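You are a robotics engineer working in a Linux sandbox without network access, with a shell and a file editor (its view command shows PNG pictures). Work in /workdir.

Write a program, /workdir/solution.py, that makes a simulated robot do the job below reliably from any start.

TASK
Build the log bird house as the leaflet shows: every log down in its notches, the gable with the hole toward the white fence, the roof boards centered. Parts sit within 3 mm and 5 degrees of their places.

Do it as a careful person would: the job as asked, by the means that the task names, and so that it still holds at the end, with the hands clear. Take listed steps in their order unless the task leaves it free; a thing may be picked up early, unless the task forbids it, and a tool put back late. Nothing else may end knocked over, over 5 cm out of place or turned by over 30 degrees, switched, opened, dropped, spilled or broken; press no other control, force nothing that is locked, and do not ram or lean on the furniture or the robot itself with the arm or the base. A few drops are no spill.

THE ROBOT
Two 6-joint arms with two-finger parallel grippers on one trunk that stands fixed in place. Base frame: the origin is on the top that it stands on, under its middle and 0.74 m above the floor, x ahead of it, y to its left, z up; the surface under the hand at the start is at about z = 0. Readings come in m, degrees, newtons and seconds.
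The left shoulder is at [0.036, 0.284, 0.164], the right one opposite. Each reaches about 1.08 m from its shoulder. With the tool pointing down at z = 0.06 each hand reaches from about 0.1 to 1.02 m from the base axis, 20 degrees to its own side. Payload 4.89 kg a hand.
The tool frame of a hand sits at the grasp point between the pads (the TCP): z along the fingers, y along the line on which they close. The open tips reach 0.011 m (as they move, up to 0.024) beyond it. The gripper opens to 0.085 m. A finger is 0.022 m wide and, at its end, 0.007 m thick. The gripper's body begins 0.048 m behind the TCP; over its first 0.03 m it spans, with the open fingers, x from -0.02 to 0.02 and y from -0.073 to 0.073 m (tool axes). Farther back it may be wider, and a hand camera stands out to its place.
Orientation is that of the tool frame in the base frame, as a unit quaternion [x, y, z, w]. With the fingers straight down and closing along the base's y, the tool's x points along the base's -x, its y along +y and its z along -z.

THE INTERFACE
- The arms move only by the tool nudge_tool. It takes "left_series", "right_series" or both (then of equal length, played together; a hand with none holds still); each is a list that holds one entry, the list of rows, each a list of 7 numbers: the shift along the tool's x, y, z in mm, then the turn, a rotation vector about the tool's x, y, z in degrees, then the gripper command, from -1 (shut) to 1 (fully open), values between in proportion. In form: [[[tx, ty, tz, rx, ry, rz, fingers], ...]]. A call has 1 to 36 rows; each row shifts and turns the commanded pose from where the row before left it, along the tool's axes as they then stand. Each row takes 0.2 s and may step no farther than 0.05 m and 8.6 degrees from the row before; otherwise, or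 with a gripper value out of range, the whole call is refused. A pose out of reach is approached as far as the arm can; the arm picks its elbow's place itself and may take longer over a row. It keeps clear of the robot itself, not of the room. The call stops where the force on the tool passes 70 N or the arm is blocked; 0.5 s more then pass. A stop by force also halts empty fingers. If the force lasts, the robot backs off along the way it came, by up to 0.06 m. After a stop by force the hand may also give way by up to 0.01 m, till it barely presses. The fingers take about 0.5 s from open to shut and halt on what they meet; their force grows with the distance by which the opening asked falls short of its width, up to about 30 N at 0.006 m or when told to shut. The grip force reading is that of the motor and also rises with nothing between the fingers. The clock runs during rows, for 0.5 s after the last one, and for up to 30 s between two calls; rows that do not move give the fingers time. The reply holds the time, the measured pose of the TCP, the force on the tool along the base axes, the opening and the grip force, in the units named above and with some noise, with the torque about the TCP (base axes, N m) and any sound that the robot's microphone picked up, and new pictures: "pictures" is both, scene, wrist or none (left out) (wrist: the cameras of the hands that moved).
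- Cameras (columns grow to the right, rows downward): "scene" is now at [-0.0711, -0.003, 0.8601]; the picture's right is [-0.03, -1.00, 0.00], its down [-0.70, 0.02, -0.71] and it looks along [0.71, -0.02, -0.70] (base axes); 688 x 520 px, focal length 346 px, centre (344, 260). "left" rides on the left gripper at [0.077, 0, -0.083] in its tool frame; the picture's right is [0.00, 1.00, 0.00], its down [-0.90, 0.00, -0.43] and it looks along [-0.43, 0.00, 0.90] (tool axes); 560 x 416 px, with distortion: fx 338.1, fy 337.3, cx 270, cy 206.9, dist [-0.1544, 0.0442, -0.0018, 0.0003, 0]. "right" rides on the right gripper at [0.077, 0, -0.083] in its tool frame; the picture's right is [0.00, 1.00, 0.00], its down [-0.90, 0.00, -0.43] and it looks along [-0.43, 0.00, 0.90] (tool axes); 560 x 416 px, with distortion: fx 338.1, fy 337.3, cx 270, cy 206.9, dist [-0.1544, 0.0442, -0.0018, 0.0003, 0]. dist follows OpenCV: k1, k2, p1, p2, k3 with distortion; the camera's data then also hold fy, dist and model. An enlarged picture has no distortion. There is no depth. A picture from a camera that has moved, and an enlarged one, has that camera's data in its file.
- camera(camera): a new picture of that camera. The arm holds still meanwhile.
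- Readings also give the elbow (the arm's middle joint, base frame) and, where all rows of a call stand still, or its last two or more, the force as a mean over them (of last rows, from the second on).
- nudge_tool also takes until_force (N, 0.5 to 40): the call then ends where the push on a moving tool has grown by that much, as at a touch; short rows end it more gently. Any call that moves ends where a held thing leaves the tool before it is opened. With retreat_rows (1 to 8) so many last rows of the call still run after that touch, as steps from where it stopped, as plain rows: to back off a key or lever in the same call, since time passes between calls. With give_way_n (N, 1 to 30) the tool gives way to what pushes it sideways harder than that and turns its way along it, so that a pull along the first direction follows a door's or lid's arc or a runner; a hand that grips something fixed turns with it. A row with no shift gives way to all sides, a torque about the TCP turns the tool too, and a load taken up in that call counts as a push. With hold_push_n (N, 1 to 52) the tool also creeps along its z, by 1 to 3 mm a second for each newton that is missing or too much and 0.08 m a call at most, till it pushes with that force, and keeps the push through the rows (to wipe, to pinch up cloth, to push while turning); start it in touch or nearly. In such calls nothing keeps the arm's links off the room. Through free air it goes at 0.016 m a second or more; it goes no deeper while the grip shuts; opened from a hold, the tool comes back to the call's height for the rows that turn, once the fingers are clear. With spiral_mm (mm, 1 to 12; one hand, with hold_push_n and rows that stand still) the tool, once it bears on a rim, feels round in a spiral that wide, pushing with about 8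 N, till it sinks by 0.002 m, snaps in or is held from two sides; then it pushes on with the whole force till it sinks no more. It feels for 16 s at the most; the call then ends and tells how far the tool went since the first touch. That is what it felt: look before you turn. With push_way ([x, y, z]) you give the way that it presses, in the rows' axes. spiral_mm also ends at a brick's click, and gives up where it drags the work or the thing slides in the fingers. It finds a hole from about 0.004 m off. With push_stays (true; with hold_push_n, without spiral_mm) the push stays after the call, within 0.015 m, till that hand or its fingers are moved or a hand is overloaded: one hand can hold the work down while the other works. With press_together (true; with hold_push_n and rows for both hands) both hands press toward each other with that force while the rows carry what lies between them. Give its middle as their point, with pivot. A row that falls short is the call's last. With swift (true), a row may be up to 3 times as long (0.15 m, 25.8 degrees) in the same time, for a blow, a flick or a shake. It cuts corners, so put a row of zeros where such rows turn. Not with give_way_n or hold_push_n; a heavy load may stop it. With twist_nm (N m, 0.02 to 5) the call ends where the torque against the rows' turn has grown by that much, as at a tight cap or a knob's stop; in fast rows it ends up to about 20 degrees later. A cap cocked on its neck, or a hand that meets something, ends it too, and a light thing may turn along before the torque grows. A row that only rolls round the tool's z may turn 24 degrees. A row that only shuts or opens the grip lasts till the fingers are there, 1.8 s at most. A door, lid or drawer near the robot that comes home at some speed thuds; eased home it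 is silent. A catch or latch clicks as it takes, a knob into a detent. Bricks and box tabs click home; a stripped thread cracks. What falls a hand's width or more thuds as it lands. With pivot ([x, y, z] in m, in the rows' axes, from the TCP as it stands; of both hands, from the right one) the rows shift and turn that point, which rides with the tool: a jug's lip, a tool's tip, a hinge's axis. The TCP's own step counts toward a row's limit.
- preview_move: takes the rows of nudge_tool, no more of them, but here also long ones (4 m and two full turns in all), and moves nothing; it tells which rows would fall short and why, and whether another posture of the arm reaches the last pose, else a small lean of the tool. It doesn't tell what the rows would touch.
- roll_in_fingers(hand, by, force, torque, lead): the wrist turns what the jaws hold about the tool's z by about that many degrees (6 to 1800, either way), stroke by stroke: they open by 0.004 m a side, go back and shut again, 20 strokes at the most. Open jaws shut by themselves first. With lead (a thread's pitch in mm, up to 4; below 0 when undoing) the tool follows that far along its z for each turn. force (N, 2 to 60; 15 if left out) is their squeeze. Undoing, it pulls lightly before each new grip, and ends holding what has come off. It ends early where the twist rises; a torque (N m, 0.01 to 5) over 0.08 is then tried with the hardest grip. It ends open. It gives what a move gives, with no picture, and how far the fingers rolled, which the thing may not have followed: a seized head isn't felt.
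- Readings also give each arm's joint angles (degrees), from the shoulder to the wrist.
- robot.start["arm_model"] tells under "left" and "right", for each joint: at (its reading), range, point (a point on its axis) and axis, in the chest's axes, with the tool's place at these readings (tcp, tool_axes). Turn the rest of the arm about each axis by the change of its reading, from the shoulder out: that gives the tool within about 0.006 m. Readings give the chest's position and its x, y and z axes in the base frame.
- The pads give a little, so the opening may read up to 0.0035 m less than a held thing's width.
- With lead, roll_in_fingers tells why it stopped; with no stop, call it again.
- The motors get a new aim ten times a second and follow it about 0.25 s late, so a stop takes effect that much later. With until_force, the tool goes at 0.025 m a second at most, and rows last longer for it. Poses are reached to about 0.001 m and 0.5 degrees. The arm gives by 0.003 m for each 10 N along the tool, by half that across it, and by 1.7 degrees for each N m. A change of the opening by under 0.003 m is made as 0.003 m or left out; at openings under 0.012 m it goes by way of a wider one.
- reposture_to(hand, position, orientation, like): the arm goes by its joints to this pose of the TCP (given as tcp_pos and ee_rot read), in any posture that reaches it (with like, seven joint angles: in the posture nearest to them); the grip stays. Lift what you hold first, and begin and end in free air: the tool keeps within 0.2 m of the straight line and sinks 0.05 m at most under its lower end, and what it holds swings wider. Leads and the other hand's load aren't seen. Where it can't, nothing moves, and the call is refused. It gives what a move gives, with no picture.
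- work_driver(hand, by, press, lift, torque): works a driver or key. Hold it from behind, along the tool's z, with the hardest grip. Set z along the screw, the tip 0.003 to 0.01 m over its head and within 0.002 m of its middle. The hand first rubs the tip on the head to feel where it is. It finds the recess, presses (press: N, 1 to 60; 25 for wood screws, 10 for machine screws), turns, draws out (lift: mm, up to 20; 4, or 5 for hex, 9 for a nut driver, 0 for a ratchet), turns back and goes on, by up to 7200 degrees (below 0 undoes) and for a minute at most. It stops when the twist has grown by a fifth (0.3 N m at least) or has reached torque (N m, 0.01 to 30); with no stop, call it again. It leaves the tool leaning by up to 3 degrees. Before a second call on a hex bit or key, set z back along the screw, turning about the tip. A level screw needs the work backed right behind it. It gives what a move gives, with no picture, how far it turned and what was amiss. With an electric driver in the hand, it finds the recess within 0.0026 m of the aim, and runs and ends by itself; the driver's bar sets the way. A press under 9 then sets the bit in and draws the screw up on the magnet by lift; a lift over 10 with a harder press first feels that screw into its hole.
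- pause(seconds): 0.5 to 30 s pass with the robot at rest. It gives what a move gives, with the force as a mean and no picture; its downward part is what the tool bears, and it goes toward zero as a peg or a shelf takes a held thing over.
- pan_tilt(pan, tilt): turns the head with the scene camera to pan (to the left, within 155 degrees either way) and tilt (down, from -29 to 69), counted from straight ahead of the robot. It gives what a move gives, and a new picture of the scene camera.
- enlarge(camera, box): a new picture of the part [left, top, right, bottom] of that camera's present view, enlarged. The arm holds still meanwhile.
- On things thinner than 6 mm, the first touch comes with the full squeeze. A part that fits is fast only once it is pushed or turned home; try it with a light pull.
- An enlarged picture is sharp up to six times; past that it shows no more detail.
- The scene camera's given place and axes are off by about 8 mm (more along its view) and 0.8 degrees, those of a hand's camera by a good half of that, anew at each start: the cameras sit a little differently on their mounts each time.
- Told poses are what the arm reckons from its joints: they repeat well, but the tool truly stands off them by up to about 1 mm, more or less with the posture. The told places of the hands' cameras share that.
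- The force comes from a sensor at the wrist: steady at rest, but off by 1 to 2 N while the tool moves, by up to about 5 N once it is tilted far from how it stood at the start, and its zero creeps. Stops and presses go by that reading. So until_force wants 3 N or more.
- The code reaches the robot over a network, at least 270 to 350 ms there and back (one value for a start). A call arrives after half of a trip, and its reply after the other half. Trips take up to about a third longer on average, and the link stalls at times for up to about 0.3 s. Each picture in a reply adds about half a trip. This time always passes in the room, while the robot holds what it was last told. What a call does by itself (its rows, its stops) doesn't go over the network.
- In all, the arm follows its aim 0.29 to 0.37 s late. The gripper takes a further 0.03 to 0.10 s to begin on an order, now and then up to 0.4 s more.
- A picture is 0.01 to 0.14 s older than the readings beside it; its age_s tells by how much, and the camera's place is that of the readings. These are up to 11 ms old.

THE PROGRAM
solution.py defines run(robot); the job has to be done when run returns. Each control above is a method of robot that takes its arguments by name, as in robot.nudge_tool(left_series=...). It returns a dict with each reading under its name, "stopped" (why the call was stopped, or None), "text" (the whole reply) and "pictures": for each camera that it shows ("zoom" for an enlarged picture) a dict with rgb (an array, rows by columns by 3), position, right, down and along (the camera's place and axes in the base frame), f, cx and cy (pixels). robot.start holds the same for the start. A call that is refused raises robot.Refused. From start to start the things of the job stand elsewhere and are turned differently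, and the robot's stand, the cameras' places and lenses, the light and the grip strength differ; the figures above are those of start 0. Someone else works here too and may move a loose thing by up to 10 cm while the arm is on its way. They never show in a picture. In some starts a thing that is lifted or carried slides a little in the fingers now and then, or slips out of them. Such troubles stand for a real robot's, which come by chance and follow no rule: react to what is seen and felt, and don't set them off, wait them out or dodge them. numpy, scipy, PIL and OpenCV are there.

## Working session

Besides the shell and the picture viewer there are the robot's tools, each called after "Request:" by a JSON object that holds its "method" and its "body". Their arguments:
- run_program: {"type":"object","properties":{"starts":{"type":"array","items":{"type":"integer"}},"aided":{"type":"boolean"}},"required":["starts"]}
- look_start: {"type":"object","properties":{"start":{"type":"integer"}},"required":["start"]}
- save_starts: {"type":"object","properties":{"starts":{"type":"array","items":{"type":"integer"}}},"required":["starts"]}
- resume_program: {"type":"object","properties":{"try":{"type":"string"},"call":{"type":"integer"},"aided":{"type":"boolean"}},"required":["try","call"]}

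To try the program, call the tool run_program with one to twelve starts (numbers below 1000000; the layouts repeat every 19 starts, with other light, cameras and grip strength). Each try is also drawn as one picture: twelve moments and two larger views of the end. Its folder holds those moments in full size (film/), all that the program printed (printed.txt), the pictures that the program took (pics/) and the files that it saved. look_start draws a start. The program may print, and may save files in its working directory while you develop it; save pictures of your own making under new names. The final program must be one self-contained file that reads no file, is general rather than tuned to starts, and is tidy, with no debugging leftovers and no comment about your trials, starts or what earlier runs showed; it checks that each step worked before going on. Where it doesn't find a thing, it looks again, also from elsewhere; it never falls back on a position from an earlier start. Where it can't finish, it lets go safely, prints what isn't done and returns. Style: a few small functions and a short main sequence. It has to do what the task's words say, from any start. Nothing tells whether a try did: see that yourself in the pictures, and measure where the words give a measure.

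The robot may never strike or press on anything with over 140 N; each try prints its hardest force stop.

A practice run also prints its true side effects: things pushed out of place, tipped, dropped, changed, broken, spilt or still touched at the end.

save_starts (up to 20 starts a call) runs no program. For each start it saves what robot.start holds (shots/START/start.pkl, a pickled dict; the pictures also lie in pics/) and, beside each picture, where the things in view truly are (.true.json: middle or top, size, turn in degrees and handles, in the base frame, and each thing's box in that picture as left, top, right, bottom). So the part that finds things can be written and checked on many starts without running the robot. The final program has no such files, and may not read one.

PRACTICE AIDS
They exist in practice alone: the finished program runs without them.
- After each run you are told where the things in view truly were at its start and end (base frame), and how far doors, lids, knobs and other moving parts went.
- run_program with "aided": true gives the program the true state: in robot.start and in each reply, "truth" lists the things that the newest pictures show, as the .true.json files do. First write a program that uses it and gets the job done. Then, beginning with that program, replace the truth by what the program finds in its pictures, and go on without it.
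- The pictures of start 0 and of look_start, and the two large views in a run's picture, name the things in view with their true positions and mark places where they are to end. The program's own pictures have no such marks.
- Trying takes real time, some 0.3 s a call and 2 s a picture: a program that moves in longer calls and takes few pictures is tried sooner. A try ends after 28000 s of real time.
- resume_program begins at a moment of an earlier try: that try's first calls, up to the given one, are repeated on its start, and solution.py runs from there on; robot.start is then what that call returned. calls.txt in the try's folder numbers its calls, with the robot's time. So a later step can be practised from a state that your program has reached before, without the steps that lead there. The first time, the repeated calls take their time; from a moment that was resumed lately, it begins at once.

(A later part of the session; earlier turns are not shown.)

```bash
cd /workdir; cat src/g_bench.py src/h_choose.py
```

```text
# ---------------------------------------------------------------- the bench: what stands where, and looking at it

LANES, PARKED = ((0.125, 0), (0.54, 180)), (0.125, 0.22)
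LEAFLET_LANE = [(Shape([block((345, 540), (-450, 450), (0, 50))]), shift())]
SWEEPS = ((0.68, 0.14), (0.92, 0.12), (0.88, 0.42), (0.62, 0.42)), ((0.6, 0.05), (0.8, 0.27), (0.97, 0.25), (0.75, 0.55), (0.5, 0.5))
UNSEEN = [(Shape([block((350, 1200), (-700, 700), (0, 70))]), shift())]
AIMS = np.array([pointing(0, 0, 0, *angles) for angles in itertools.product(range(-180, 180, 30), range(-45, 46, 15), range(-45, 46, 15))])


class Bench:
    """The arms, and the things around them as they were last seen."""

    def __init__(self, robot):
        self.left, self.right = self.arms = [Arm(robot, side) for side in SIDES]
        self.floor = None
        self.stands, self.homes, self.rail, self.loose, self.built = [], [], [], [], []

    def house(self):
        """The bodies of the floor and of what is built on it, in the floor's frame."""
        return FLOOR + [(place.kind.shape, place.pose) for place in self.built]

    def fixtures(self, stands=None):
        stands = self.stands if stands is None else stands
        return [body for stand in stands for body in moved(stand, STAND)] + ([] if self.floor is None else moved(self.floor, self.house()))

    def bodies(self, but=(), stands=None):
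        return self.fixtures(stands) + [part.body for part in self.loose if part not in but]

    def open_places(self):
        return [place for step in STEPS for place in step if place not in self.built]

    def missing(self):
        return [kind for kind in KINDS if sum(part.kind is kind for part in self.loose) < sum(place.kind is kind for place in self.open_places())]

    def boxes(self, arm, but=(), extra=(), stands=None):
        """All that an arm has to keep clear of: as it is now or, for a plan with these stands, with the other arm at rest."""
        other = self.other(arm)
        return boxes_of(TABLE + self.rail + self.bodies(but, stands) + list(extra)) + other.boxes(other.pose if stands is None else other.rest)

    def other(self, arm):
        return self.right if arm is self.left else self.left

    def travel(self, arm, goal, extra=()):
        if max(gap(arm.pose, goal) / np.array([MM, 0.3])) > 1:
            stops = arm.route(goal, self.boxes(arm, extra=extra))
            why = arm.follow(*stops) if stops else 'no free way'
            if why or gap(arm.measured, goal)[0] > 0.015:
                raise Trouble(f'the {arm.side} arm did not get through ({why})')

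    def take_turn(self, arm):
        """Gets the other arm out of the way."""
        other = self.other(arm)
        self.travel(other, other.rest)

    def view_of(self, arm, point, distance, wish=None, toward=None, aside=0):
        """A list with a view of a point from about that far, if there is room: the tool turned as wished, or the sight toward."""
        self.take_turn(arm)
        sight = (LENS @ turn('x', 10) @ turn('y', aside))[:3, 2]
        stretches = np.repeat([1, 1.2, 1.45, 1.8], len(AIMS))
        poses = np.tile(AIMS, (4, 1, 1))
        rays = poses[:, :3, :3] @ sight
        poses[:, :3, 3] = point - rays * (distance * stretches)[:, None] - poses[:, :3, :3] @ LENS[:3, 3]
        turns = Rotation.from_matrix(poses[:, :3, :3] @ (arm.pose if wish is None else wish)[:3, :3].T).magnitude()
        costs = (turns / ((150 if wish is None else 30) * DEG)) ** 2 + (np.log(stretches) / 0.2) ** 2
        if wish is None:
            costs += (np.arccos((rays @ unit(toward)).clip(-1, 1)) / (15 * DEG)) ** 2
        boxes = self.boxes(arm, extra=UNSEEN)
        for batch in np.array_split(np.argsort(costs), 12):
            for pose in poses[batch[arm.room(poses[batch], boxes) > 0.015][:4]]:
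                if arm.route(pose, boxes):
                    arm.asked = 0
                    self.travel(arm, pose, UNSEEN)
                    return [arm.look()]
        return []

    def high_views(self, x, y, z, yaw, tilt):
        """A view by each hand from a pose that is above anything on the table."""
        views = []
        for arm in self.arms:
            s, arm.asked = SIDES[arm.side], 0
            arm.follow(shift(z=max(0, z - arm.pose[2, 3])) @ arm.pose, pointing(x, y * s, z, yaw * s, tilt))
            views.append(arm.look())
            arm.follow(arm.rest)
        return views

    def find_stands(self):
        for arm in self.arms if self.stands else ():
            self.travel(arm, arm.rest)
        views = self.high_views(0.36, 0.23, 0.45, -90, -5)
        fits = [Fit(views, STAND, stand, (12, 12, 2, 0.3, 0.3, 3)) for stand in self.stands]
        print('stands', [(xyyaw(f.pose), round(f.match, 2)) for f in fits])  #D
        if not fits or min(fit.match for fit in fits) < 0.45:
            fits = [find_stand(views, x, yaw) for x, yaw in ((self.stands[0][0, 3] if fits else 0.075, 0), (0.555, 180))]
            print('stands anew', [(xyyaw(f.pose), round(f.match, 2)) for f in fits])  #D
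        self.stands = [level(fit.pose) for fit in fits]

    def find_floor(self):
        views = []
        for pose in ((0.68, 0.12, 0.38, 0, 5), (0.73, 0.2, 0.36, -90, 10), (0.6, 0.26, 0.42, 0, 0)):
            views += self.high_views(*pose)
            self.floor = find_floor(views)
            if self.floor is not None:
                return
        raise Trouble('the floor of the bird house is not found')

    def set_cameras(self):
        """Works out from views of the floor how each camera sits on its hand, and how the arms' reckonings differ."""
        wishes = ((0, 0, 0.42, 22), (60, 30, 0.33, -12), (120, 0, 0.27, 0), (0, -15, 0.42, -22), (-60, 30, 0.33, 12), (-120, 0, 0.27, 0))
        places = []
        for arm in self.arms:
            middle = apply(self.floor, np.array([0.0175, 0, 0.02]))
            views = [view for yaw, tilt, far, aside in wishes for view in self.view_of(arm, middle, far, pointing(0, 0, 0, yaw, tilt), aside=aside)]
            arm.mount, self.floor = calibrate(views, self.floor)
            places.append(self.floor[:3, 3].copy())
            print(arm.side, 'mount', untwist(arm.mount) / np.repeat([MM, DEG], 3), xyyaw(self.floor))  #D
        self.floor[:3, 3] = np.mean(places, 0)
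        for arm, place in zip(self.arms, places):
            arm.offset = self.floor[:3, 3] - place

    def nearer(self, point):
        return self.left if point[1] > 0 else self.right

    def find_loose(self, spots):
        """Looks at spots of the table, and notes the parts that lie loose there."""
        views = [view for spot in spots for view in self.view_of(self.nearer(spot), spot, 0.45, toward=-UP)]
        if not views:
            return
        if not self.rail:
            rail = find_rail(views)
            self.rail = moved(shift(0, rail.pose[1, 3]), RAIL) if rail.match > 0.4 else []
            print('rail', xyyaw(rail.pose), rail.match)  #D
        known = self.fixtures() + self.rail

        def shown(part):
            return any(view.shows(part.spine + UP * 0.02, known).all() for view in views)

        found = find_parts(views, known)
        for part in found:
            if not shown(part) and not any(old.matches(part) for old in self.loose):
                views += self.view_of(self.nearer(part.pose[:3, 3]), part.pose[:3, 3], 0.35, toward=-UP)
        found = [part for part in find_parts(views, known) if shown(part)] if len(views) > len(spots) else list(filter(shown, found))
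        for part, old in itertools.product(found, self.loose):
            if old.matches(part):
                part.ring, part.penalty = old.ring, old.penalty
        self.loose = found + [old for old in self.loose if old.perched or not (shown(old) or old.runs_into([part.body for part in found]))]
        print('loose', len(views), len(self.loose), ' | '.join('%s %s %.2f' % (p.kind.name[0], xyyaw(p.pose).round(), p.fit.match) for p in found))  #D

    def ring_of(self, gable):
        """How clearly a gable's face shows the rim of a hole."""
        middle = apply(gable.pose, np.array([0, 0, 0.03]))
        for arm in (self.nearer(middle), self.other(self.nearer(middle))):
            across = gable.pose[:3, 1] * np.sign(gable.pose[:3, 1] @ (middle - arm.rest[:3, 3]))
            for view in self.view_of(arm, middle, 0.22, toward=across - 0.9 * UP):
                fit = Fit([view], [(GABLE, shift())], gable.pose, (6, 6, 1, 1, 0.5, 3), self.bodies([gable]))
                print('gable', xyyaw(fit.pose), fit.match, 'ring', ring_contrast(view, fit.pose))  #D
                if fit.match > 0.5:
                    return ring_contrast(view, fit.pose)
        raise Trouble('the face of a gable cannot be seen')

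    def find_holes(self):
        gables = [part for part in self.loose if part.kind is GABLE_END]
        wanted = [place.hole for place in self.open_places() if place.kind is GABLE_END]
        for gable in gables if len(wanted) > 1 else ():
            gable.ring = gable.ring or self.ring_of(gable)
        for gable in gables if wanted else ():
            gable.hole = wanted[0] if len(wanted) == 1 else gable.ring > max([other.ring for other in gables if other is not gable] or [0.25])

    def take_stock(self, spots):
        """Looks at the spots for loose parts and, while some are missing, over the whole table."""
        self.find_loose([spot * (1, 1, 0) for spot in spots])
        for sweep in SWEEPS:
            if self.missing():
                self.find_loose([np.array([x, y * s, 0]) for s in (1, -1) for x, y in sweep])
        self.find_holes()

    def lane(self, index, start, goal):
        """The poses through which a stand is carried: set straight, then sideways."""
        x, yaw = LANES[index]
        stops = [start, *(shift(x, end[1, 3]) @ turn('z', yaw) for end in (start, goal)), goal]
        return [pose for a, b in zip(stops, stops[1:]) for pose in between(a, b, 0.014)]

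    def parkings(self):
        """Poses for the stands: as they stand, and as far to either side as there is room."""
        around = boxes_of(self.rail + self.bodies(stands=[]))

        def farthest(index, way):
            (x, yaw), stand = LANES[index], self.stands[index]
            goals = (shift(x, y) @ turn('z', yaw) for y in np.linspace(way * PARKED[index], 0, 9))
            return next((goal for goal in goals if shape_clearance(
                STAND[1][0], np.array(self.lane(index, stand, goal)), around).min() > 5 * MM), stand)

        return [self.stands] + [[farthest(0, way), farthest(1, way)] for way in (1, -1)]

    def carry_stand(self, index, goal):
        """Lifts a stand by the top edge of its card and sets it down at the goal."""
        start, options = self.stands[index], []
        for arm, yaw in itertools.product(self.arms, (90, -90)):
            grasp, rooms = STAND[0][1] @ shift(1.5 * MM, 0, 0.3) @ turn('z', yaw) @ DOWN, []
            for stand in self.lane(index, start, goal)[::4] + [goal]:
                stands = [stand if i == index else other for i, other in enumerate(self.stands)]
                tools = np.array([stand @ grasp, stand @ grasp @ shift(z=-0.05)])
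                rooms.append(arm_clearance(arm.side, tools, self.boxes(arm, stands=stands)).min())
            options.append((min(rooms), arm, grasp))
        print('stand options', np.array([o[0] for o in options]) * 1000)  #D
        room, arm, grasp = max((option for option in options if not option[1].part), key=lambda option: option[0])
        if room < 0:
            raise Trouble('a stand is out of reach')
        self.take_turn(arm)
        arm.asked = 0.04
        self.travel(arm, start @ grasp @ shift(z=-0.05))
        if not arm.follow(start @ grasp, pace=0.3, until_force=6):
            arm.grip(0)
            lift, lane = shift(z=0.012), self.lane(index, start, goal)
            if MM < arm.width < 6 * MM and not arm.play([lift @ stand @ grasp for stand in [start, start, *lane, goal]]):
                arm.follow(goal @ grasp, pace=0.15)
                self.stands[index] = goal
        arm.grip(0.04)
        arm.follow(arm.pose @ shift(z=-0.05), pace=0.5)

    def park(self, goals):
        """Moves the stands; the far one makes way first, and the near one comes home first."""
        for _ in range(4):
            wrong = [i for i, stand in enumerate(self.stands) if max(gap(stand, goals[i]) / np.array([0.015, 4])) > 1]
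            if not wrong:
                return
            for index in wrong if goals is self.homes else wrong[::-1]:
                self.carry_stand(index, goals[index])
                if self.stands[index] is not goals[index]:
                    break
            self.find_stands()
        raise Trouble('the stands do not go where they should')


# ---------------------------------------------------------------- choosing what to do next

TAKE_SPARE, TAKE_RISE = 10, 0.065
PUT_SPARE, PUT_RISE = 5, 0.028
MEET_SPARE, MEET_RISE = 14, 0.045
PARKING, DETOUR = 5, 14
PRESSES = np.array([pointing(0, 0, 0, yaw, tilt) @ shift(11 * MM, 0, -fingertip(0)) for yaw in range(-180, 180, 15) for tilt in (10, 20, 30, 40, 50)])


def put_costs(bench, arm, place, grasps, stands):
    """How cramped each grasp is at a place, for each of the part's turns."""
    costs = np.full((len(place.kind.turns), len(grasps)), np.inf)
    frames, upright = bench.floor @ place.release @ place.kind.turns, grasps.way[:, 2] > 0.98
    boxes = bench.boxes(arm, [part for part in bench.loose if part.perched], stands=stands)
    costs[:, upright] = cramp(arm.side, frames[:, None], grasps[upright], boxes, PUT_SPARE, PUT_RISE)
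    return costs


def prospects(bench, arm, place, stands):
    """The cost of each grasp for a place: to put the part in with it, or to take a detour to a better grasp."""
    grasps = place.kind.grasps
    return np.minimum(put_costs(bench, arm, place, grasps, stands).min(0) + grasps.cost, DETOUR + 0.3 * grasps.cost)


def choose_grasp(bench, offers):
    """The cost and the best among offers of (costs of the grasps, the stands' parking, arm, part).

    The best is given as the parking, the arm, the part, its frame in the fingers, and the grasp.
    """
    bound, choice = np.inf, None
    for costs, stands, arm, part in sorted(offers, key=lambda offer: offer[0].min()):
        kind, count = part.kind, len(costs)
        angles = (0, -8, 8, -15, 15) if kind.is_round else (0,)
        leans = np.array([flip @ turn('x', angle) for angle in angles for flip in kind.turns])
        frames, boxes = part.pose @ leans, bench.boxes(arm, [part], stands=stands)
        costs = costs + np.repeat(np.abs(angles) / 2, len(kind.turns))[:, None]
        costs[frames[:, 2, :3] @ kind.grasps.tool[:, :3, 2].T > -0.45] = np.inf
        bound, best = cheapest(costs.ravel(), lambda i: cramp(
            arm.side, frames[i // count], kind.grasps[i % count], boxes, TAKE_SPARE, TAKE_RISE), bound)
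        if best is not None:
            choice = stands, arm, part, leans[best // count], kind.grasps[best % count]
    return bound, choice


def choose_part(bench, places):
    """The easiest start on one of the places. Parts that lie on other things go first."""
    offers = []
    for arm, stands in itertools.product(bench.arms, bench.parkings()):
        later = {place: prospects(bench, arm, place, stands) + PARKING * (stands is not bench.stands) for place in places}
        for part in bench.loose:
            fitting = [later[place] for place in places if part.fits(place)]
            if fitting:
                offers.append((np.min(fitting, 0) + part.penalty - 40 * part.perched, stands, arm, part))
    cost, choice = choose_grasp(bench, offers)
    print('  cost %.1f' % (cost - choice[2].penalty) if choice else '  none', 'park' * bool(choice and choice[0] is not bench.stands))  #D
    return choice


def next_part(bench, places):
    parts = [part for part in bench.loose if any(map(part.fits, places))]
    if not parts:
        raise Trouble(f'no {places[0].kind.name} is found')
    return min(parts, key=lambda part: part.penalty)


def choose_drag(bench, part):
    """The parking, the arm, the tool's pose on an end of a part, and the shift that takes that end nearest to a shoulder."""
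    top, others, options = apply(part.pose, part.kind.corners)[:, 2].max(), boxes_of(bench.rail + bench.bodies([part])), []
    for end, heading, length in itertools.product((0, 180), range(-90, 91, 15), (0.04, 0.08, 0.12, 0.16, 0.2)):
        outward = level(part.pose) @ turn('z', end)
        point = apply(outward, np.array([0.8 * part.kind.corners[:, 0].max(), 0, top]))
        way = (outward @ turn('z', heading))[:3, 0] * length
        if shape_clearance(part.kind.shape, np.array([shift(*way * share) @ part.pose for share in np.linspace(0.1, 1, 10)]), others).min() > 3 * MM:
            options.append((np.hypot(*(abs(point + way) - (0.06, 0.42, 0))[:2]) + point[0] + way[0], point, shift(*way)))
    for _, point, move in sorted(options, key=lambda option: option[0]):
        touches = shift(*point) @ PRESSES
        for stands, arm in itertools.product(bench.parkings(), bench.arms):
            boxes = bench.boxes(arm, [part], stands=stands)
            room = np.min([np.minimum(arm_clearance(arm.side, poses, boxes), shape_clearance(fingers(0), poses, boxes))
                           for rise in (0, TAKE_RISE) for share in (0, 0.5, 1) for poses in [shift(*move[:3, 3] * share + UP * rise) @ touches]], 0)
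            if room.max() > 4 * MM:
                return stands, arm, touches[room.argmax()], move
    raise Trouble(f'the {part.kind.name} cannot be reached')


def any_grasp(bench, part, parking=PARKING):
    """The cost and the choice of the easiest way to take a part at all."""
    return choose_grasp(bench, [(part.kind.grasps.cost + parking * (stands is not bench.stands), stands, arm, part)
                                for arm, stands in itertools.product(bench.arms, bench.parkings())])


def hemmed_in(bench):
    """The parts next to the floor that will be hard to reach once the house stands, each with the cost of that."""
    later = copy.copy(bench)
    later.built, later.loose = bench.built + bench.open_places(), []
    near = [part for part in bench.loose if clearance(part.spine[None], boxes_of(moved(bench.floor, FLOOR)), 1) < 0.1]
    return [(part, any_grasp(later, part, 0)[0]) for part in near]


def held_grasp(arm):
    """The grasp that an arm has on its part, as a list of one."""
    tool = inv(arm.hold)
    return np.rec.array([(tool, unit(-tool[:3, 2] * (0, 1, 1)), round(arm.width / MM), 0)], GRASP)


def choose_place(bench, arm, places):
    """The place, the farther one if there is a choice, and the turn with which an arm can put its part in; or None."""
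    shoulder = np.array([0.06, 0.42 * SIDES[arm.side]])
    for place in sorted(filter(arm.part.fits, places), key=lambda place: -np.linalg.norm((bench.floor @ place.pose)[:2, 3] - shoulder)):
        costs = put_costs(bench, arm, place, held_grasp(arm), bench.stands)[:, 0]
        if np.isfinite(costs.min()):
            return place, place.kind.turns[costs.argmin()]
    return None


def meetings(left, right):
    """Frames for a part that the hands meet at, low ones first; left and right are the tools' poses on the part."""
    wrists = [apply(tool, -WRIST * UP) for tool in (left, right)]
    y = unit(wrists[0] - wrists[1])
    x = unit(np.cross(y, -left[:3, 2] - right[:3, 2]))
    middle = shift(*(left[:3, 3] + right[:3, 3]) / 2)
    middle[:3, :3] = np.column_stack([x, y, np.cross(x, y)])
    return [shift(x, 0, z) @ turn('y', tilt) @ inv(middle) for z in (0.12, 0.2, 0.3) for x in (0.62, 0.7) for tilt in (0, -25, 25)]


def choose_meeting(bench, giver, places):
    """The frame at which the other hand takes a part over, the part's turn in that hand, and its grasp."""
    taker, kind, held = bench.other(giver), giver.part.kind, inv(giver.hold)
    later = np.min([prospects(bench, taker, place, bench.stands) for place in places if giver.part.fits(place)], 0)
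    around = boxes_of(TABLE + bench.rail + bench.bodies())
    hand = hand_boxes(held, giver.width + MEET_SPARE * MM) + [capsule_box(*apply(held, np.outer((-0.125, -0.28), UP)), 0.04)]
    for index in np.argsort(np.tile(later, len(kind.turns)), kind='stable'):
        flip, grasp = kind.turns[index // len(later)], kind.grasps[index % len(later)]
        tools = np.array([flip @ grasp.tool @ shift(z=-back) for back in (0, MEET_RISE)])
        if grasp.way[2] < 0.98 or min(shape_clearance(shape, tools, hand).min() - need
                                      for shape, need in ((fingers(grasp.width + MEET_SPARE), 4 * MM), (PALM, 12 * MM))) < 0:
            continue
        for frame in meetings(*(held, tools[0])[::SIDES[giver.side]]):
            giving = frame @ np.array([held, held @ shift(z=-MEET_RISE)])
            if giver.room(giving, around).min() > 0.01 and taker.room(frame @ tools, around).min() > 0.01 and \
                    arm_clearance(taker.side, frame @ tools, arm_boxes(giver.side, giving[0], giver.width)).min() > 0:
                print('  meeting cost %.1f' % later[index % len(later)])  #D
                return frame, flip, grasp
    raise Trouble(f'the hands find no way to pass the {kind.name}')


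def choose_spot(bench, arm):
    """A frame on the bare table at which an arm can set its part down; best one from which it can go straight to its place."""
    kind, grasp = arm.part.kind, held_grasp(arm)
    rest = kind.rest(45 * round(np.arctan2(*grasp.way[0, 1:]) / (45 * DEG)))
    grid = itertools.product(np.arange(0.62, 0.92, 0.03), np.arange(-0.4, 0.41, 0.04), range(0, 360, 30))
    frames = np.array([shift(x, y) @ turn('z', yaw) @ rest for x, y, yaw in grid])
    costs = np.linalg.norm(frames[:, :2, 3] - arm.pose[:2, 3], axis=1) / 0.2 + frames[:, 0, 3] / 0.1
    things = boxes_of(bench.rail + bench.bodies(stands=bench.stands + bench.homes) + LEAFLET_LANE)
    things += [(back, half, 0.04) for back, half, _ in boxes_of(moved(bench.floor, FLOOR))]
    costs += np.where(shape_clearance(kind.shape, frames, things) > 0.025, 0, np.inf)
    place = next(filter(arm.part.fits, bench.open_places()))
    options = [(prospects(bench, taker, place, stands) + PARKING * (stands is not bench.stands), taker, stands)
               for taker, stands in itertools.product(bench.arms, bench.parkings())]
    later, taker, stands = min(options, key=lambda option: option[0].min())
    now, then = bench.boxes(arm, stands=bench.stands), bench.boxes(taker, stands=stands)

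    def further(batch):
        again = cramp(taker.side, frames[batch, None] @ kind.turns, kind.grasps[[later.argmin()]], then, TAKE_SPARE, TAKE_RISE)
        return cramp(arm.side, shift(z=5 * MM) @ frames[batch], grasp, now, TAKE_SPARE, TAKE_RISE) + again.min(1).clip(None, DETOUR)

    best = cheapest(costs, further)[1]
    if best is None:
        raise Trouble(f'there is no free spot for the {kind.name}')
    return frames[best]
```

```bash
cd /workdir; cat src/i_work.py src/j_main.py; cat dev/hook.py dev/replay.py dev/resume.py dev/svy.py dev/build.py
```

```text
# ---------------------------------------------------------------- taking, passing and placing

ROLLED_WIDTHS = {0: 0.02, 45: 0.0224, 90: 0.0216, 135: 0.0224}
FEELING = [shift(x * MM, y * MM) for x, y in ((0, 0), (0, 0), (1.3, 0), (-1.3, 0), (0, 0.9), (0, -0.9))]


def close_on(arm, grasp, tool):
    """Moves the open fingers in and shuts them. Where they don't get the part, they go back."""
    start, opening = arm.pose, arm.asked
    blocked = arm.follow(tool, pace=0.3, until_force=6)
    if not blocked:
        arm.grip(0)
    print('    width %.1f' % (arm.width / MM), blocked)  #D
    if blocked or abs(arm.width - grasp.width * MM) > 3.5 * MM:
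        arm.grip(opening)
        arm.follow(start, pace=0.5)
        raise Trouble(f'the {arm.side} hand missed its part')


def see_hold(arm, fresh=False):
    """Measures how the part sits in the fingers, and returns the view.

    A fresh hold may be rolled or far along the part; later the part can only slide down or pivot.
    """
    view, kind = arm.look(), arm.part.kind
    if arm.width < 0.01:
        arm.part = None
        raise Trouble(f'the {kind.name} slipped out of the fingers')
    expected, slight = arm.pose @ arm.hold, (8, 1.5, 0.5, 0.1, 0.15, 1)
    if fresh:
        rolls = [roll for roll, width in ROLLED_WIDTHS.items() if abs(arm.width - width) < 1.3 * MM] if kind.is_round else []
        guesses = [expected @ shift(x * MM) @ turn('x', roll) for roll in rolls or [0] for x in range(-75, 76, 15)]
        supports = [Fit([view], [(kind.shape, shift())], guess, slight).support + CLEARLY * (gap(guess, expected)[0] < MM) for guess in guesses]
        print('      guesses', np.array(supports).round())  #D
        expected = guesses[np.argmax(supports)]
    pinched = apply(inv(expected), arm.pose[:3, 3])
    fit = locate([view], kind.shape, expected, slight, (14, 1.5, 8, 0.1, 14, 1),
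                 likely=lambda pose: fresh or apply(pose, pinched)[2] < arm.pose[2, 3] + 0.7 * MM)
    print('    held %.2f w %.1f' % (fit.match, arm.width / MM), untwist(inv(arm.pose @ arm.hold) @ fit.pose) / STEP_UNITS)  #D
    note('held', view, [fit])  #D
    if fit.match < 0.4:
        raise Trouble(f'the {kind.name} is not seen in the fingers as it should be')
    arm.hold = inv(arm.pose) @ fit.pose
    return view


def approach(bench, arm, part, tool):
    """Brings the tool to a pose that is given in a part's frame, and measures from there how the part lies."""
    part.penalty += 2
    bench.take_turn(arm)
    bench.travel(arm, part.pose @ tool)
    view = arm.look()
    spread = (8, 4, 2, 2, 1.5, 2) if part.perched else (22, 6, 0.5, 0.2, 0.1, 3)
    fit = fit_part([view], part.kind, part.pose, spread, bench.bodies([part]))
    print('    match %.2f' % fit.match, untwist(inv(part.pose) @ fit.pose) / STEP_UNITS)  #D
    note('take', view, [fit])  #D
    if fit.match < 0.5 or not (part.perched or stands_out(fit, part.kind.tint)):
        bench.loose.remove(part)
        raise Trouble(f'the {part.kind.name} is not where it was')
    part.pose = fit.pose
    arm.follow(part.pose @ tool)


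def take(bench, arm, part, lean, grasp):
    """Grips a part and lifts it."""
    print('  take', arm.side, part.kind.name, xyyaw(part.pose), descr(part.kind, grasp), 'lean %d' % np.degrees(np.arcsin(lean[2, 1])))  #D
    above = lean @ shift(*grasp.way * TAKE_RISE) @ grasp.tool
    arm.asked = (grasp.width + TAKE_SPARE) * MM
    approach(bench, arm, part, above)
    close_on(arm, grasp, part.pose @ lean @ grasp.tool)
    bench.loose.remove(part)
    arm.part, arm.hold = part, inv(grasp.tool)
    arm.follow(part.pose @ above, pace=0.5)
    see_hold(arm, fresh=True)


def drag(bench, part):
    """Presses the fingertips on a part that can't be gripped where it lies, and draws it nearer."""
    stands, arm, touch, move = choose_drag(bench, part)
    print('  drag', arm.side, part.kind.name, xyyaw(part.pose), move[:3, 3] / MM, touch[:3, 2])  #D
    bench.park(stands)
    rise, arm.asked = shift(z=TAKE_RISE), 0
    touch = inv(part.pose) @ touch
    approach(bench, arm, part, inv(part.pose) @ rise @ part.pose @ touch)
    arm.follow(shift(z=6 * MM) @ part.pose @ touch, pace=0.5)
    if arm.follow(shift(z=-4 * MM) @ part.pose @ touch, pace=0.05, until_force=3):
        pressing = shift(z=-1.2 * MM) @ arm.pose
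        print('    touch', (inv(part.pose @ touch) @ arm.pose)[:3, 3] / MM, arm.force)  #D
        arm.follow(pressing, move @ pressing, pace=0.3)
        print('    dragged', arm.force)  #D
    arm.follow(rise @ arm.pose, pace=0.5)
    bench.take_stock([part.pose[:3, 3] + move[:3, 3] / 2])


def hand_over(bench, giver, places):
    """Passes a part that is held on its side to the other hand, which takes it upright."""
    taker, kind = bench.other(giver), giver.part.kind
    frame, flip, grasp = choose_meeting(bench, giver, places)
    print('  hand over', giver.side, frame[:3, 3], descr(kind, grasp))  #D
    back = shift(z=-MEET_RISE)
    bench.take_turn(giver)
    bench.travel(giver, frame @ inv(giver.hold))
    see_hold(giver)
    tool = giver.pose @ giver.hold @ flip @ grasp.tool
    taker.asked = (grasp.width + MEET_SPARE) * MM
    bench.travel(taker, tool @ back)
    close_on(taker, grasp, tool)
    giver.grip(giver.width + MEET_SPARE * MM)
    taker.part, taker.hold, giver.part = giver.part, inv(grasp.tool), None
    giver.follow(giver.pose @ back, pace=0.5)
    bench.take_turn(taker)
    see_hold(taker)
    return taker


def see_house(bench, view, others):
    """Measures where the house stands, as this view has it."""
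    fit = Fit([view], bench.house(), level(bench.floor), (5, 5, 0.7, 0.15, 0.15, 2), others)
    print('    house %.2f' % fit.match, xyyaw(fit.pose), (untwist(inv(level(fit.pose)) @ fit.pose) / STEP_UNITS)[2:5])  #D
    note('house', view, [fit])  #D
    if fit.match < 0.35:
        raise Trouble('the house is not seen where it should be')
    bench.floor = fit.pose


def put(bench, arm, place, flip):
    """Lowers the held part into its place, by sight and then by touch, and lets go of it."""
    def tools(*heights):
        return [bench.floor @ place.above(height * MM) @ aside @ flip @ inv(arm.hold) for height in heights]

    print('  put', arm.side, place.name, (place.pose[:3, 3] / MM).round())  #D
    aside = shift()
    bench.take_turn(arm)
    bench.travel(arm, *tools(PUT_RISE / MM))
    for aside in FEELING:
        for _ in range(4):
            see_house(bench, see_hold(arm), [(place.kind.shape, arm.pose @ arm.hold)])
            if max(gap(arm.pose, *tools(16)) / np.array([2 * MM, 1])) < 1:
                break
            arm.follow(*tools(16), pace=0.15)
        jammed = arm.play(tools(16, 16, *np.linspace(14.5, 2.5, 9)), until_force=4)
        print('    down', jammed, 'short %.1f' % (untwist(inv(bench.floor @ place.release) @ arm.measured @ arm.hold)[2] / MM), arm.force)  #D
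        if not jammed:
            break
        arm.follow(*tools(16), pace=0.15)
    else:
        raise Trouble(f'the {place.name} does not go down')
    arm.play(tools(1.2, 0))
    print('    home short %.1f' % (untwist(inv(bench.floor @ place.release) @ arm.measured @ arm.hold)[2] / MM), arm.force)  #D
    arm.grip(arm.width + PUT_SPARE * MM)
    part, arm.part = arm.part, None
    arm.follow(bench.floor @ place.release @ shift(z=PUT_RISE) @ flip @ inv(arm.hold), pace=0.3)
    check_seat(bench, arm.look(), part, place)


def check_seat(bench, view, part, place):
    """Counts a place as filled if its part is seen to sit in it; else the part is loose again."""
    shape = place.kind.shape
    see_house(bench, view, [(shape, bench.floor @ place.pose)])
    seat = bench.floor @ place.pose
    fit = locate([view], shape, seat, (1.2, 1.2, 0.4, 0.3, 0.2, 0.7), (8, 8, 8, 3, 6, 3), bench.fixtures())
    off = np.linalg.norm(apply(fit.pose, place.kind.spine) - apply(seat, place.kind.spine), axis=1).max()
    print('    seated %.2f off %.1f' % (fit.match, off / MM), untwist(inv(seat) @ fit.pose) / STEP_UNITS)  #D
    note('seated', view, [fit])  #D
    if fit.match < 0.4 or off > 3.5 * MM:
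        part.pose, part.perched = fit.pose, True
        bench.loose.append(part)
        raise Trouble(f'the {place.name} does not sit in its place')
    bench.built.append(place)


def lay_down(arm, tool):
    """Lowers the held part toward a pose of the tool till it touches, and lets go of it."""
    arm.follow(tool, pace=0.3, until_force=5)
    arm.grip(arm.width + TAKE_SPARE * MM)
    arm.part = None
    arm.follow(shift(z=TAKE_RISE) @ arm.pose, pace=0.5)


def set_down(bench, arm):
    """Lays the held part on a free spot of the table, and returns that spot."""
    frame = choose_spot(bench, arm)
    print('  set down', xyyaw(frame))  #D
    bench.take_turn(arm)
    bench.travel(arm, shift(z=TAKE_RISE) @ frame @ inv(arm.hold))
    lay_down(arm, frame @ inv(arm.hold))
    return frame[:3, 3]


def clear_way(bench):
    """Marks the parts that the house will hem in to go first, or moves one that is needed too late. Tells whether it did."""
    for part, cost in hemmed_in(bench):
        print('  near', part.kind.name, xyyaw(part.pose), round(cost, 1))  #D
        part.penalty = -3 * min(cost, 10)
        if cost > 6 and not part.kind.is_round:
            choice = any_grasp(bench, part)[1]
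            if choice:
                bench.park(choice[0])
                take(bench, *choice[1:])
                bench.take_stock([set_down(bench, choice[1])])
                return True
    return False


def fill(bench, step):
    """Brings a part to its place in a step, or to a spot where it is easier to take. Tells whether there was any to do."""
    places = [place for place in step if place not in bench.built]
    if not places:
        return False
    print(places[0].name, 'call', ROBOT._n)  #D
    dump(bench, 'state%d.pkl' % ROBOT._n)  #D
    choice = choose_part(bench, places)
    if choice is None:
        drag(bench, next_part(bench, places))
        return True
    stands, arm, *choice = choice
    bench.park(stands)
    take(bench, arm, *choice)
    if held_grasp(arm).way[0, 2] < 0.98:
        arm = hand_over(bench, arm, places)
    choice = choose_place(bench, arm, places)
    if choice:
        put(bench, arm, *choice)
    else:
        bench.take_stock([set_down(bench, arm)])
    return True


# ---------------------------------------------------------------- the job

def survey(bench):
    bench.find_stands()
    bench.find_floor()
    bench.set_cameras()
    bench.find_stands()
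    bench.homes = list(bench.stands)
    bench.take_stock([])
    dump(bench)  #D


def empty_hands(bench):
    """Sets down what the hands still hold. Returns the spots at which something may have changed."""
    spots = [arm.pose[:3, 3] for arm in bench.arms if gap(arm.pose, arm.rest)[0] > 0.02]
    for arm in bench.arms:
        if arm.part and arm.width > 0.01:
            spots.append(set_down(bench, arm))
        arm.part = None
    return spots


def persist(job, bench, *details):
    """Repeats a job till it has nothing left to do; after a mishap the hands are emptied and the bench is looked over."""
    upset = False
    for _ in range(14):
        try:
            if upset:
                bench.take_stock(empty_hands(bench))
            upset = False
            if not job(bench, *details):
                return
        except Trouble as trouble:
            print(f'Looking again: {trouble}.')
            upset = True
    raise Trouble('too many tries have failed')


def let_go(bench):
    for arm in bench.arms:
        if arm.part:
            lay_down(arm, shift(z=-arm.pose[2, 3]) @ arm.pose)


def put_stands_back(bench):
    bench.park(bench.homes)


def clear_hands(bench):
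    for arm in bench.arms:
        bench.travel(arm, arm.rest)


def build(bench):
    survey(bench)
    persist(clear_way, bench)
    for step in STEPS:
        persist(fill, bench, step)


def run(robot):
    bench = Bench(robot)
    for stage in (build, empty_hands, let_go, put_stands_back, clear_hands):
        try:
            stage(bench)
        except (Trouble, robot.Refused) as trouble:
            print(f'Stopped: {trouble}.')
    missing = [place.name for place in bench.open_places()]
    print('Not done: ' + ', '.join(missing) + '.' if missing else 'The bird house is built.')


# ---------------------------------------------------------------- dev only
import pickle as _pickle


class _Recorder:
    def __init__(self, robot):
        self._robot, self.start, self.Refused = robot, robot.start, robot.Refused
        self._file = open('log.pkl', 'wb')
        self._n = 0
        self._save('start', {}, robot.start)

    def _save(self, name, args, reply):
        slim = dict(reply)
        slim['pictures'] = {c: {k: v for k, v in p.items() if k != 'rgb'} for c, p in reply.get('pictures', {}).items()}
        _pickle.dump((name, args, slim), self._file)
        self._file.flush()

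    def __getattr__(self, name):
        def call(**args):
            reply = getattr(self._robot, name)(**args)
            self._n += 1
            self._save(name, args, reply)
            text = reply.get('text', '')
            odd = [l for l in text.split('\n') if any(w in l for w in ('leant', 'stopped', 'thud', 'sound', 'short', 'heard'))]
            if odd:
                print('  [call %d t=%s] %s' % (self._n, reply.get('t'), ' | '.join(odd)))
            return reply
        return call


def xyyaw(p):
    return np.array([p[0, 3] * 1000, p[1, 3] * 1000, np.degrees(np.arctan2(p[1, 0], p[0, 0]))]).round(1)


def dump(bench, name='state.pkl'):
    _pickle.dump(dict(floor=bench.floor, stands=bench.stands, homes=bench.homes, built=[(p.name, p.pose) for p in bench.built], rail=[p for _, p in bench.rail], mounts={a.side: a.mount for a in bench.arms}, offsets={a.side: a.offset for a in bench.arms}, arms={a.side: (a.pose, a.asked, a.bias) for a in bench.arms},
                      loose=[(p.kind.name, p.pose, p.hole, p.ring, p.perched) for p in bench.loose]), open(name, 'wb'))


def descr(kind, grasp):
    G = grasp.tool
    z = G[:3, 2] @ grasp.way
    s = G[0, 3] + G[0, 2] * (-((G[:3, 3] - UP * (0.03 if kind is GABLE_END else 0)) @ grasp.way) / z)
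    return '%+d/%+d%s' % (round(s * 1000), round(np.degrees(np.arcsin(-G[0, 2]))), '' if grasp.way[2] > 0.99 else '/r%d' % round(np.degrees(np.arctan2(-grasp.way[1], grasp.way[2]))))


_notes = itertools.count()


def note(name, view, fits):
    im = cv2.resize(view.rgb.clip(0, 255).astype(np.uint8), None, fx=2, fy=2, interpolation=cv2.INTER_CUBIC)
    for fit, good in zip(fits, ((0, 255, 255), (0, 255, 0), (255, 255, 0))):
        for o in fit.outlines:
            if o.view is view:
                for p, f, c in zip(o.pixels, *o.nearest_edges(1.2)):
                    q = (p + 0.5) * 2 - 0.5
                    cv2.circle(im, (int(q[0] * 16), int(q[1] * 16)), 20, good if abs(f) < 1 and c > 0.5 else (255, 0, 0), -1, cv2.LINE_AA, 4)
    cv2.imwrite('n%03d_%s.jpg' % (next(_notes), name), im[:, :, ::-1])


_run = run
_print, _out = print, open('out.txt', 'w')


def print(*args):
    text = ' '.join(map(str, args))
    _out.write(text + '\n')
    _out.flush()
    if text[:1].isupper():
        _print(text[:200])


def run(robot):
    np.set_printoptions(precision=2, suppress=True, linewidth=170)
    global ROBOT
    ROBOT = _Recorder(robot)
    _run(ROBOT)
# replays a run's own solution.py against its log, and saves the inputs of see_hold
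import sys,os,tempfile; sys.path.insert(0,'/workdir/dev')
from rec import *
import numpy as np
run=sys.argv[1]; L=load_log(run); os.chdir(tempfile.mkdtemp())
class Done(BaseException): pass
class Robot:
    Refused=type('Refused',(Exception,),{}); start=L[0][2]; n=0
    def nudge_tool(s,**a):
        s.n+=1
        if s.n>=len(L) or set(a)!=set(L[s.n][1]): raise Done
        return L[s.n][2]
G={}; exec(open(f'/workdir/runs/{run}/solution.py').read(),G); R=Robot(); out=[]
G['note']=lambda *a:None; G['_print']=lambda *a:None
sh=G['see_hold']
def see_hold(arm,fresh=False):
    rec=dict(side=arm.side,kind=arm.part.kind.name,hold=arm.hold.copy(),fresh=fresh,mount=arm.mount,offset=arm.offset,call=R.n+1)
    out.append(rec)
    try: return sh(arm,fresh)
    finally: rec.update(after=arm.hold.copy(),width=arm.width)
G['see_hold']=see_hold
try: G['run'](R)
except Done: print('diverged at',R.n)
pickle.dump(out,open(f'/workdir/runs/{run}/holds.pkl','wb')); print(run,R.n,len(L),len(out))
# python3 dev/resume.py RUN CALL [extra dev parts]: dev build that goes on from runs/RUN/stateCALL.pkl
import sys,subprocess,base64
run,call=sys.argv[1:3]
subprocess.run(['python3','/workdir/dev/build.py','j','hook']+sys.argv[3:])
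blob=base64.b64encode(open(f'/workdir/runs/{run}/state{call}.pkl','rb').read()).decode()
open('/workdir/solution.py','a').write('''

import base64 as _b64
_S = _pickle.loads(_b64.b64decode(%r))


def survey(bench):
    ROBOT._n = %s
    bench.floor, bench.stands, bench.homes = _S['floor'], _S['stands'], _S['homes']
    bench.rail = [(RAIL[0][0], p) for p in _S['rail']]
    bench.built = [p for s in STEPS for p in s if any(n == p.name and np.allclose(q, p.pose) for n, q in _S['built'])]
    for a in bench.arms:
        a.mount, a.offset = _S['mounts'][a.side], _S['offsets'][a.side]
        a.pose, a.asked, a.bias = _S['arms'][a.side]
    for name, pose, hole, ring, perched in _S['loose']:
        part = Part(next(k for k in KINDS if k.name == name), pose, perched)
        part.hole, part.ring = hole, ring
        bench.loose.append(part)


def clear_way(bench):
    return False
''' % (blob,call))
import sys; sys.path.insert(0,'/workdir/dev')
from lib import *; from view import *; from rec import *
import json
exec(source('i'))
def views_of(run,mounts=None,most=18):
    L=load_log(run); out=[]; w={}
    for k,(name,a,r) in enumerate(L):
        if len(out)>=most: break
        for side in SIDES:
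            if side+'_gripper_width' in r: w[side]=r[side+'_gripper_width']
        for side in (r['pictures'] if name!='start' else ()):
            if side not in SIDES: continue
            v=View(r['pictures'][side],mounts[side] if mounts else np.eye(4)); T=v.told@inv(LENS)
            v.screens=[(finger_screen(round(w[side]/MM)),T)]; v.side=side; v.tool=T; v.call=k; v.reply=r; out.append(v)
    return out
def truth(n):
    return json.load(open(f'/workdir/shots/{n%19}/pics/000_scene.true.json'))['things']
def xyyaw(p): return np.array([p[0,3]*1000,p[1,3]*1000,np.degrees(np.arctan2(p[1,0],p[0,0]))])
def floor_of(n):
    fl=truth(n)[0]; return shift(*fl['centre'][:2])@turn('z',fl['yaw']-90)@shift(-0.0175)
def state(run): return pickle.load(open(f'/workdir/runs/{run}/state.pkl','rb'))
def tcp(r,side):
    T=shift(*r[side+'_tcp_pos']); T[:3,:3]=Rotation.from_quat(r[side+'_ee_rot']).as_matrix(); return T
def rows_of(L,k,side):
    T=tcp(L[k-1][2],side); out=[T]
    for row in L[k][1][side+'_series'][0]: T=T@twist(np.array(row[:6])*STEP_UNITS); out.append(T)
    return np.array(out)
import sys,glob,re
parts=sys.argv[1:]
src=sorted(glob.glob('/workdir/src/*.py'))
if parts and len(parts[0])==1: src=[f for f in src if f.split('/')[-1][0]<=parts[0]]; parts=parts[1:]
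text=''.join(open(f).read() for f in src+['/workdir/dev/%s.py'%p for p in parts])
if not parts: text=''.join(l for l in text.splitlines(True) if not l.rstrip().endswith('#D'))
open('/workdir/solution.py','w').write(text)
```

```bash
cd /workdir; cat v/rep_a.txt; ls runs | tail -30; cat dev/rec.py dev/lib.py dev/view.py; grep -n -B2 -A3 "guesses" runs/018_start33/out.txt | sed -n 1,140p | cut -c1-150
```

```text
018_start33 704 705 74
018_start23 482 483 59
017_start11 576 577 60
018_start20 433 434 57
007_start0
007_start1
007_start10
007_start11
007_start2
007_start3
007_start4
007_start5
007_start6
007_start7
007_start8
007_start9
008_start4
009_start0
010_start0
011_start0
012_start0
014_start0
014_start18
015_start0
016_start0
017_start11
017_start3
018_start19
018_start20
018_start22
018_start23
018_start30
018_start33
018_start37
import pickle,glob,cv2
def load_log(run):
    d=f'/workdir/runs/{run}'
    out=[]
    with open(d+'/log.pkl','rb') as f:
        while True:
            try: out.append(pickle.load(f))
            except EOFError: break
    files={}
    for p in sorted(glob.glob(d+'/pics/*.png'),key=lambda p:int(p.split('/')[-1].split('_')[0])):
        files.setdefault(p.split('_')[-1][:-4],[]).append(p)
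    class Pic(dict):
        def __missing__(self,k):
            if k=='rgb': return cv2.imread(self['file'])[:,:,::-1].copy()
            raise KeyError(k)
    for name,args,r in out:
        for c in r['pictures']:
            r['pictures'][c]=Pic(r['pictures'][c]); r['pictures'][c]['file']=files[c].pop(0) if files.get(c) else None
    return out
import sys,glob,pickle,time
import numpy as np, cv2
np.set_printoptions(precision=2,suppress=True,linewidth=170)
def source(upto='z'):
    return ''.join(open(f).read() for f in sorted(glob.glob('/workdir/src/*.py')) if f.split('/')[-1][0]<=upto)
def draw(view,outlines,scale=2,hits=None):
    im=cv2.resize(view.rgb.clip(0,255).astype(np.uint8),None,fx=scale,fy=scale,interpolation=cv2.INTER_CUBIC)
    for o in outlines:
        if o.view is not view: continue
        off,cl=o.nearest_edges(1.2)
        for p,f,c in zip(o.pixels,off,cl):
            col=(0,255,0) if abs(f)<1 and c>0.5 else (255,0,0)
            q=((p+0.5)*scale-0.5)
            cv2.circle(im,(int(q[0]*16),int(q[1]*16)),16,col,-1,cv2.LINE_AA,4)
    return im
def mm(v): return np.array(v)/np.repeat([0.001,np.pi/180],3)
import pickle,cv2,numpy as np
def load(run): return pickle.load(open(f'/workdir/runs/{run}/shots.pkl','rb'))
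def mont(ims,cols,path='/workdir/v/a.png',size=None,scale=1):
    size=size or (ims[0].shape[1],ims[0].shape[0])
    ims=[cv2.resize(i,size,interpolation=cv2.INTER_AREA) for i in ims]
    while len(ims)%cols: ims.append(ims[0]*0)
    m=np.vstack([np.hstack(ims[i:i+cols]) for i in range(0,len(ims),cols)])
    if scale!=1: m=cv2.resize(m,None,fx=scale,fy=scale,interpolation=cv2.INTER_CUBIC)
    cv2.imwrite(path,m[:,:,::-1])
21-    match 0.90 [-0.63 -0.18  0.52 -0.   -0.   -0.04]
22-    width 20.1 None
23:      guesses [21. 17. 28. 26. 30. 59. 25. 23. 20.  7. -2.]
24-      locate 51 52 [-0.61  0.44  0.95 -0.    0.05  0.36]
25-    held 0.89 w 20.1 [-0.57  0.44  0.76 -0.    0.02  0.35]
26-  put right short log in layer 1 [-60.   0.  33.]
--
41-    match 0.88 [ 0.41  0.2   0.44 -0.    0.01 -0.  ]
42-    width 20.1 None
43:      guesses [-3. -5. -0. 11. 10. 37. 21. 21. 12. -2. -1.]
44-      locate 29 23 [ 0.11  0.55 -0.45 -0.    3.44 -0.09]
45-    held 0.78 w 20.1 [-0.26  0.52  0.16  0.    0.03 -0.21]
46-  put right short log in layer 1 [60.  0. 33.]
--
64-    match 0.92 [-0.23 -0.71  0.54 -0.   -0.02 -0.03]
65-    width 20.1 None
66:      guesses [23. 24. 33. 31. 33. 61. 37. 18. 16.  9.  5.]
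67-      locate 53 54 [ 0.02  0.55 -0.22  0.   -0.02  0.07]
68-    held 0.91 w 20.1 [ 0.01  0.55 -0.17  0.   -0.    0.07]
69-  put right long log in layer 1 [  0. -45.  44.]
--
130-    match 0.89 [ 0.05  0.17  0.   -0.    0.01  0.06]
131-    width 20.1 None
132:      guesses [25. 29. 37. 47. 51. 66. 43. 42. 34. 22. 21.]
133-      locate 58 57 [ 0.97 -0.25  0.87  0.    0.6   0.47]
134-    held 0.89 w 20.1 [ 0.88 -0.25  0.27 -0.    0.01  0.48]
135-  set down [ 770. -240.  -60.]
--
140-    match 0.92 [ 0.59  0.2   0.53  0.   -0.01  0.08]
141-    width 20.1 None
142:      guesses [22. 23. 34. 28. 27. 54. 31. 17. 17.  7.  3.]
143-      locate 46 46 [-0.15  0.55  0.35  0.    0.31 -0.05]
144-    held 0.88 w 20.1 [-0.28  0.56  0.18 -0.    0.01 -0.04]
145-  put right long log in layer 1 [ 0. 45. 44.]
--
160-    match 0.91 [-0.33 -0.17  0.67  0.01 -0.02  0.04]
161-    width 20.1 None
162:      guesses [-18. -16.  -7. -12. -10.  -7. -10.  -5.  -1.  -4.   1.]
163-      locate 1 2 [10.03 -0.27 -4.24  0.    1.67  0.07]
164-    held 0.53 w 20.1 [80.85 -0.66  0.04  0.    0.   -0.03]
165-  put left short log in layer 2 [-60.   0.  55.]
--
209-    match 0.92 [-0.29 -0.63  0.36  0.   -0.01  0.06]
210-    width 20.1 None
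211:      guesses [13. 13. 13.  5. 20. 53. 16. 15.  6.  8. -2.]
212-      locate 45 47 [0.26 0.09 0.79 0.   0.14 0.1 ]
213-    held 0.86 w 20.1 [ 0.31  0.08  0.56 -0.    0.02  0.1 ]
214-  put left short log in layer 2 [-60.   0.  55.]
--
229-    match 0.94 [ 0.44  0.68  0.45 -0.   -0.01  0.04]
230-    width 20.1 None
231:      guesses [20. 20. 22. 23. 23. 53. 26. 27. 17.  1.  2.]
232-      locate 45 45 [-0.01  0.55  0.36  0.    0.39 -0.11]
233-    held 0.88 w 20.1 [-0.14  0.56  0.22  0.    0.02 -0.1 ]
234-  put right short log in layer 2 [60.  0. 55.]
--
249-    match 0.92 [-0.1   0.11  0.69 -0.   -0.03 -0.12]
250-    width 20.1 None
251:      guesses [22. 25. 31. 33. 35. 60. 34. 16. 18. 10.  4.]
252-      locate 52 51 [-0.11  0.55  0.24 -0.   -0.22 -0.22]
253-    held 0.90 w 20.1 [-0.13  0.54  0.21 -0.   -0.06 -0.23]
254-  put right long log in layer 2 [  0. -45.  66.]
--
269-    match 0.93 [-0.55 -0.24  0.5  -0.   -0.01 -0.03]
270-    width 20.1 None
271:      guesses [22. 23. 28. 25. 24. 51. 24. 24. 13.  4. -2.]
272-      locate 43 43 [-0.12  0.53  1.12 -0.   -0.15 -0.05]
273-    held 0.86 w 20.1 [-0.11  0.52  0.82 -0.   -0.03 -0.07]
274-  put right long log in layer 2 [ 0. 45. 66.]
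--
289-    match 0.92 [ 1.17  0.3   0.72 -0.   -0.02 -0.13]
290-    width 20.1 None
291:      guesses [14. -1. 16. 12. 24. 59. 18.  9.  6.  3. -1.]
292-      locate 51 51 [-0.53  0.6   0.41 -0.   -0.05 -0.06]
293-    held 0.89 w 20.1 [-0.52  0.6   0.36 -0.   -0.03 -0.06]
294-  put right short log in layer 3 [-60.   0.  77.]
--
309-    match 0.95 [ 0.24 -0.31  0.7   0.    0.01  0.  ]
310-    width 20.1 None
311:      guesses [19.  9. 19. 24. 25. 54. 25. 25. 17.  4.  3.]
312-      locate 46 46 [ 0.26  0.49 -0.05 -0.    0.1   0.05]
313-    held 0.90 w 20.1 [ 0.24  0.49 -0.04 -0.    0.01  0.06]
314-  put right short log in layer 3 [60.  0. 77.]
--
329-    match 0.91 [-1.12 -0.54  0.34 -0.   -0.02 -0.08]
330-    width 20.1 None
331:      guesses [ 6.  9. 14. 14. 14. 52. 15. 11.  7.  5.  5.]
332-      locate 44 45 [-0.47  0.5   0.38 -0.    0.32 -0.09]
333-    held 0.88 w 20.1 [-0.43  0.5   0.3  -0.    0.06 -0.07]
334-  put right long log in layer 3 [ 0. 45. 88.]
--
341-    match 0.78 [ 0.28 -0.96  0.5   0.02  0.02 -0.1 ]
342-    width 20.1 None
343:      guesses [19. 22. 33. 31. 31. 62. 36. 16. 17.  9.  6.]
344-      locate 54 54 [ 0.1   0.33  0.83  0.    0.21 -0.03]
345-    held 0.91 w 20.1 [ 0.13  0.32  0.6   0.    0.04 -0.03]
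346-  put right long log in layer 3 [  0. -45.  88.]
--
364-    match 0.93 [ 0.1  -1.46  0.63 -0.   -0.01 -0.03]
365-    width 20.1 None
366:      guesses [21. 22. 25. 36. 33. 55. 33. 20. 19. 10.  7.]
367-      locate 47 47 [ 0.04  0.01  0.01  0.   -0.15 -0.19]
368-    held 0.90 w 20.1 [ 0.02  0.01  0.04  0.   -0.03 -0.18]
369-  put left long log in layer 3 [ 0. 45. 88.]
--
384-    match 0.96 [-0.34  0.15  1.01  0.   -0.01  0.13]
385-    width 20.1 None
386:      guesses [-44. -32. -30. -31.  13.  50. -12. -22. -26. -24. -18.]
387-      locate 42 40 [-0.34  0.03 -0.53 -0.   -0.12  0.08]
388-    held 0.86 w 20.1 [-0.38  0.03 -0.25  0.   -0.01  0.09]
389-  put left plain gable [-60.   0.  88.]
--
404-    match 0.97 [ 0.25 -0.    0.81 -0.    0.    0.05]
405-    width 19.5 None
406:      guesses [-27. -28. -18. -27.   7.  63.  10. -15. -15. -18. -inf]
407-      locate 55 50 [-0.24  0.11  0.05  0.05 -0.43  0.19]
408-    held 0.92 w 19.5 [-0.11  0.12  0.21  0.05  0.01  0.2 ]
409-  put left gable with the hole [60.  0. 88.]
--
443-    match 0.94 [ 0.02 -0.58  0.09  0.01 -0.   -0.02]
444-    width 21.7 None
445:      guesses [-21. -19. -13. -20. -13.   6. -23. -16. -11. -10.  -8.  -4.   1.  13.   8.   5.  66.  -4.  -2.  -1.  -9.  -2. -15. -15.   4. -14. -
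446-      locate 58 58 [-0.22 -0.46 -0.47  0.    0.16  0.03]
447-    held 0.95 w 21.7 [-0.21  0.46 -0.45 90.    0.1   0.09]
448-  meeting cost 0.4
--
473-    match 0.97 [-1.39 -2.54  0.31  0.    0.    0.09]
474-    width 38.1 None
475:      guesses [10. 17. 20. 20. 22. 47. 17. 12.  7.  3.  2.]
476-      locate 39 41 [-0.08  0.09 -0.92  0.    0.48  0.22]
477-    held 0.92 w 38.1 [-0.1   0.02 -0.3  -0.   -0.    0.15]
478-  put left lower roof board [  0.  62. 116.]
--
493-    match 0.95 [-2.44 -0.9   0.08  0.    0.01 -0.03]
494-    width 38.1 None
495:      guesses [ 8. 14. 20. 26. 66. 74. 28. 15.  4. -2. -1.]
496-      locate 66 66 [ 0.55 -0.11 -1.14  0.   -0.13 -0.34]
497-    held 0.94 w 38.1 [ 0.44 -0.12 -1.01 -0.   -0.08 -0.34]
498-  put left lower roof board [  0. -62. 116.]
--
```

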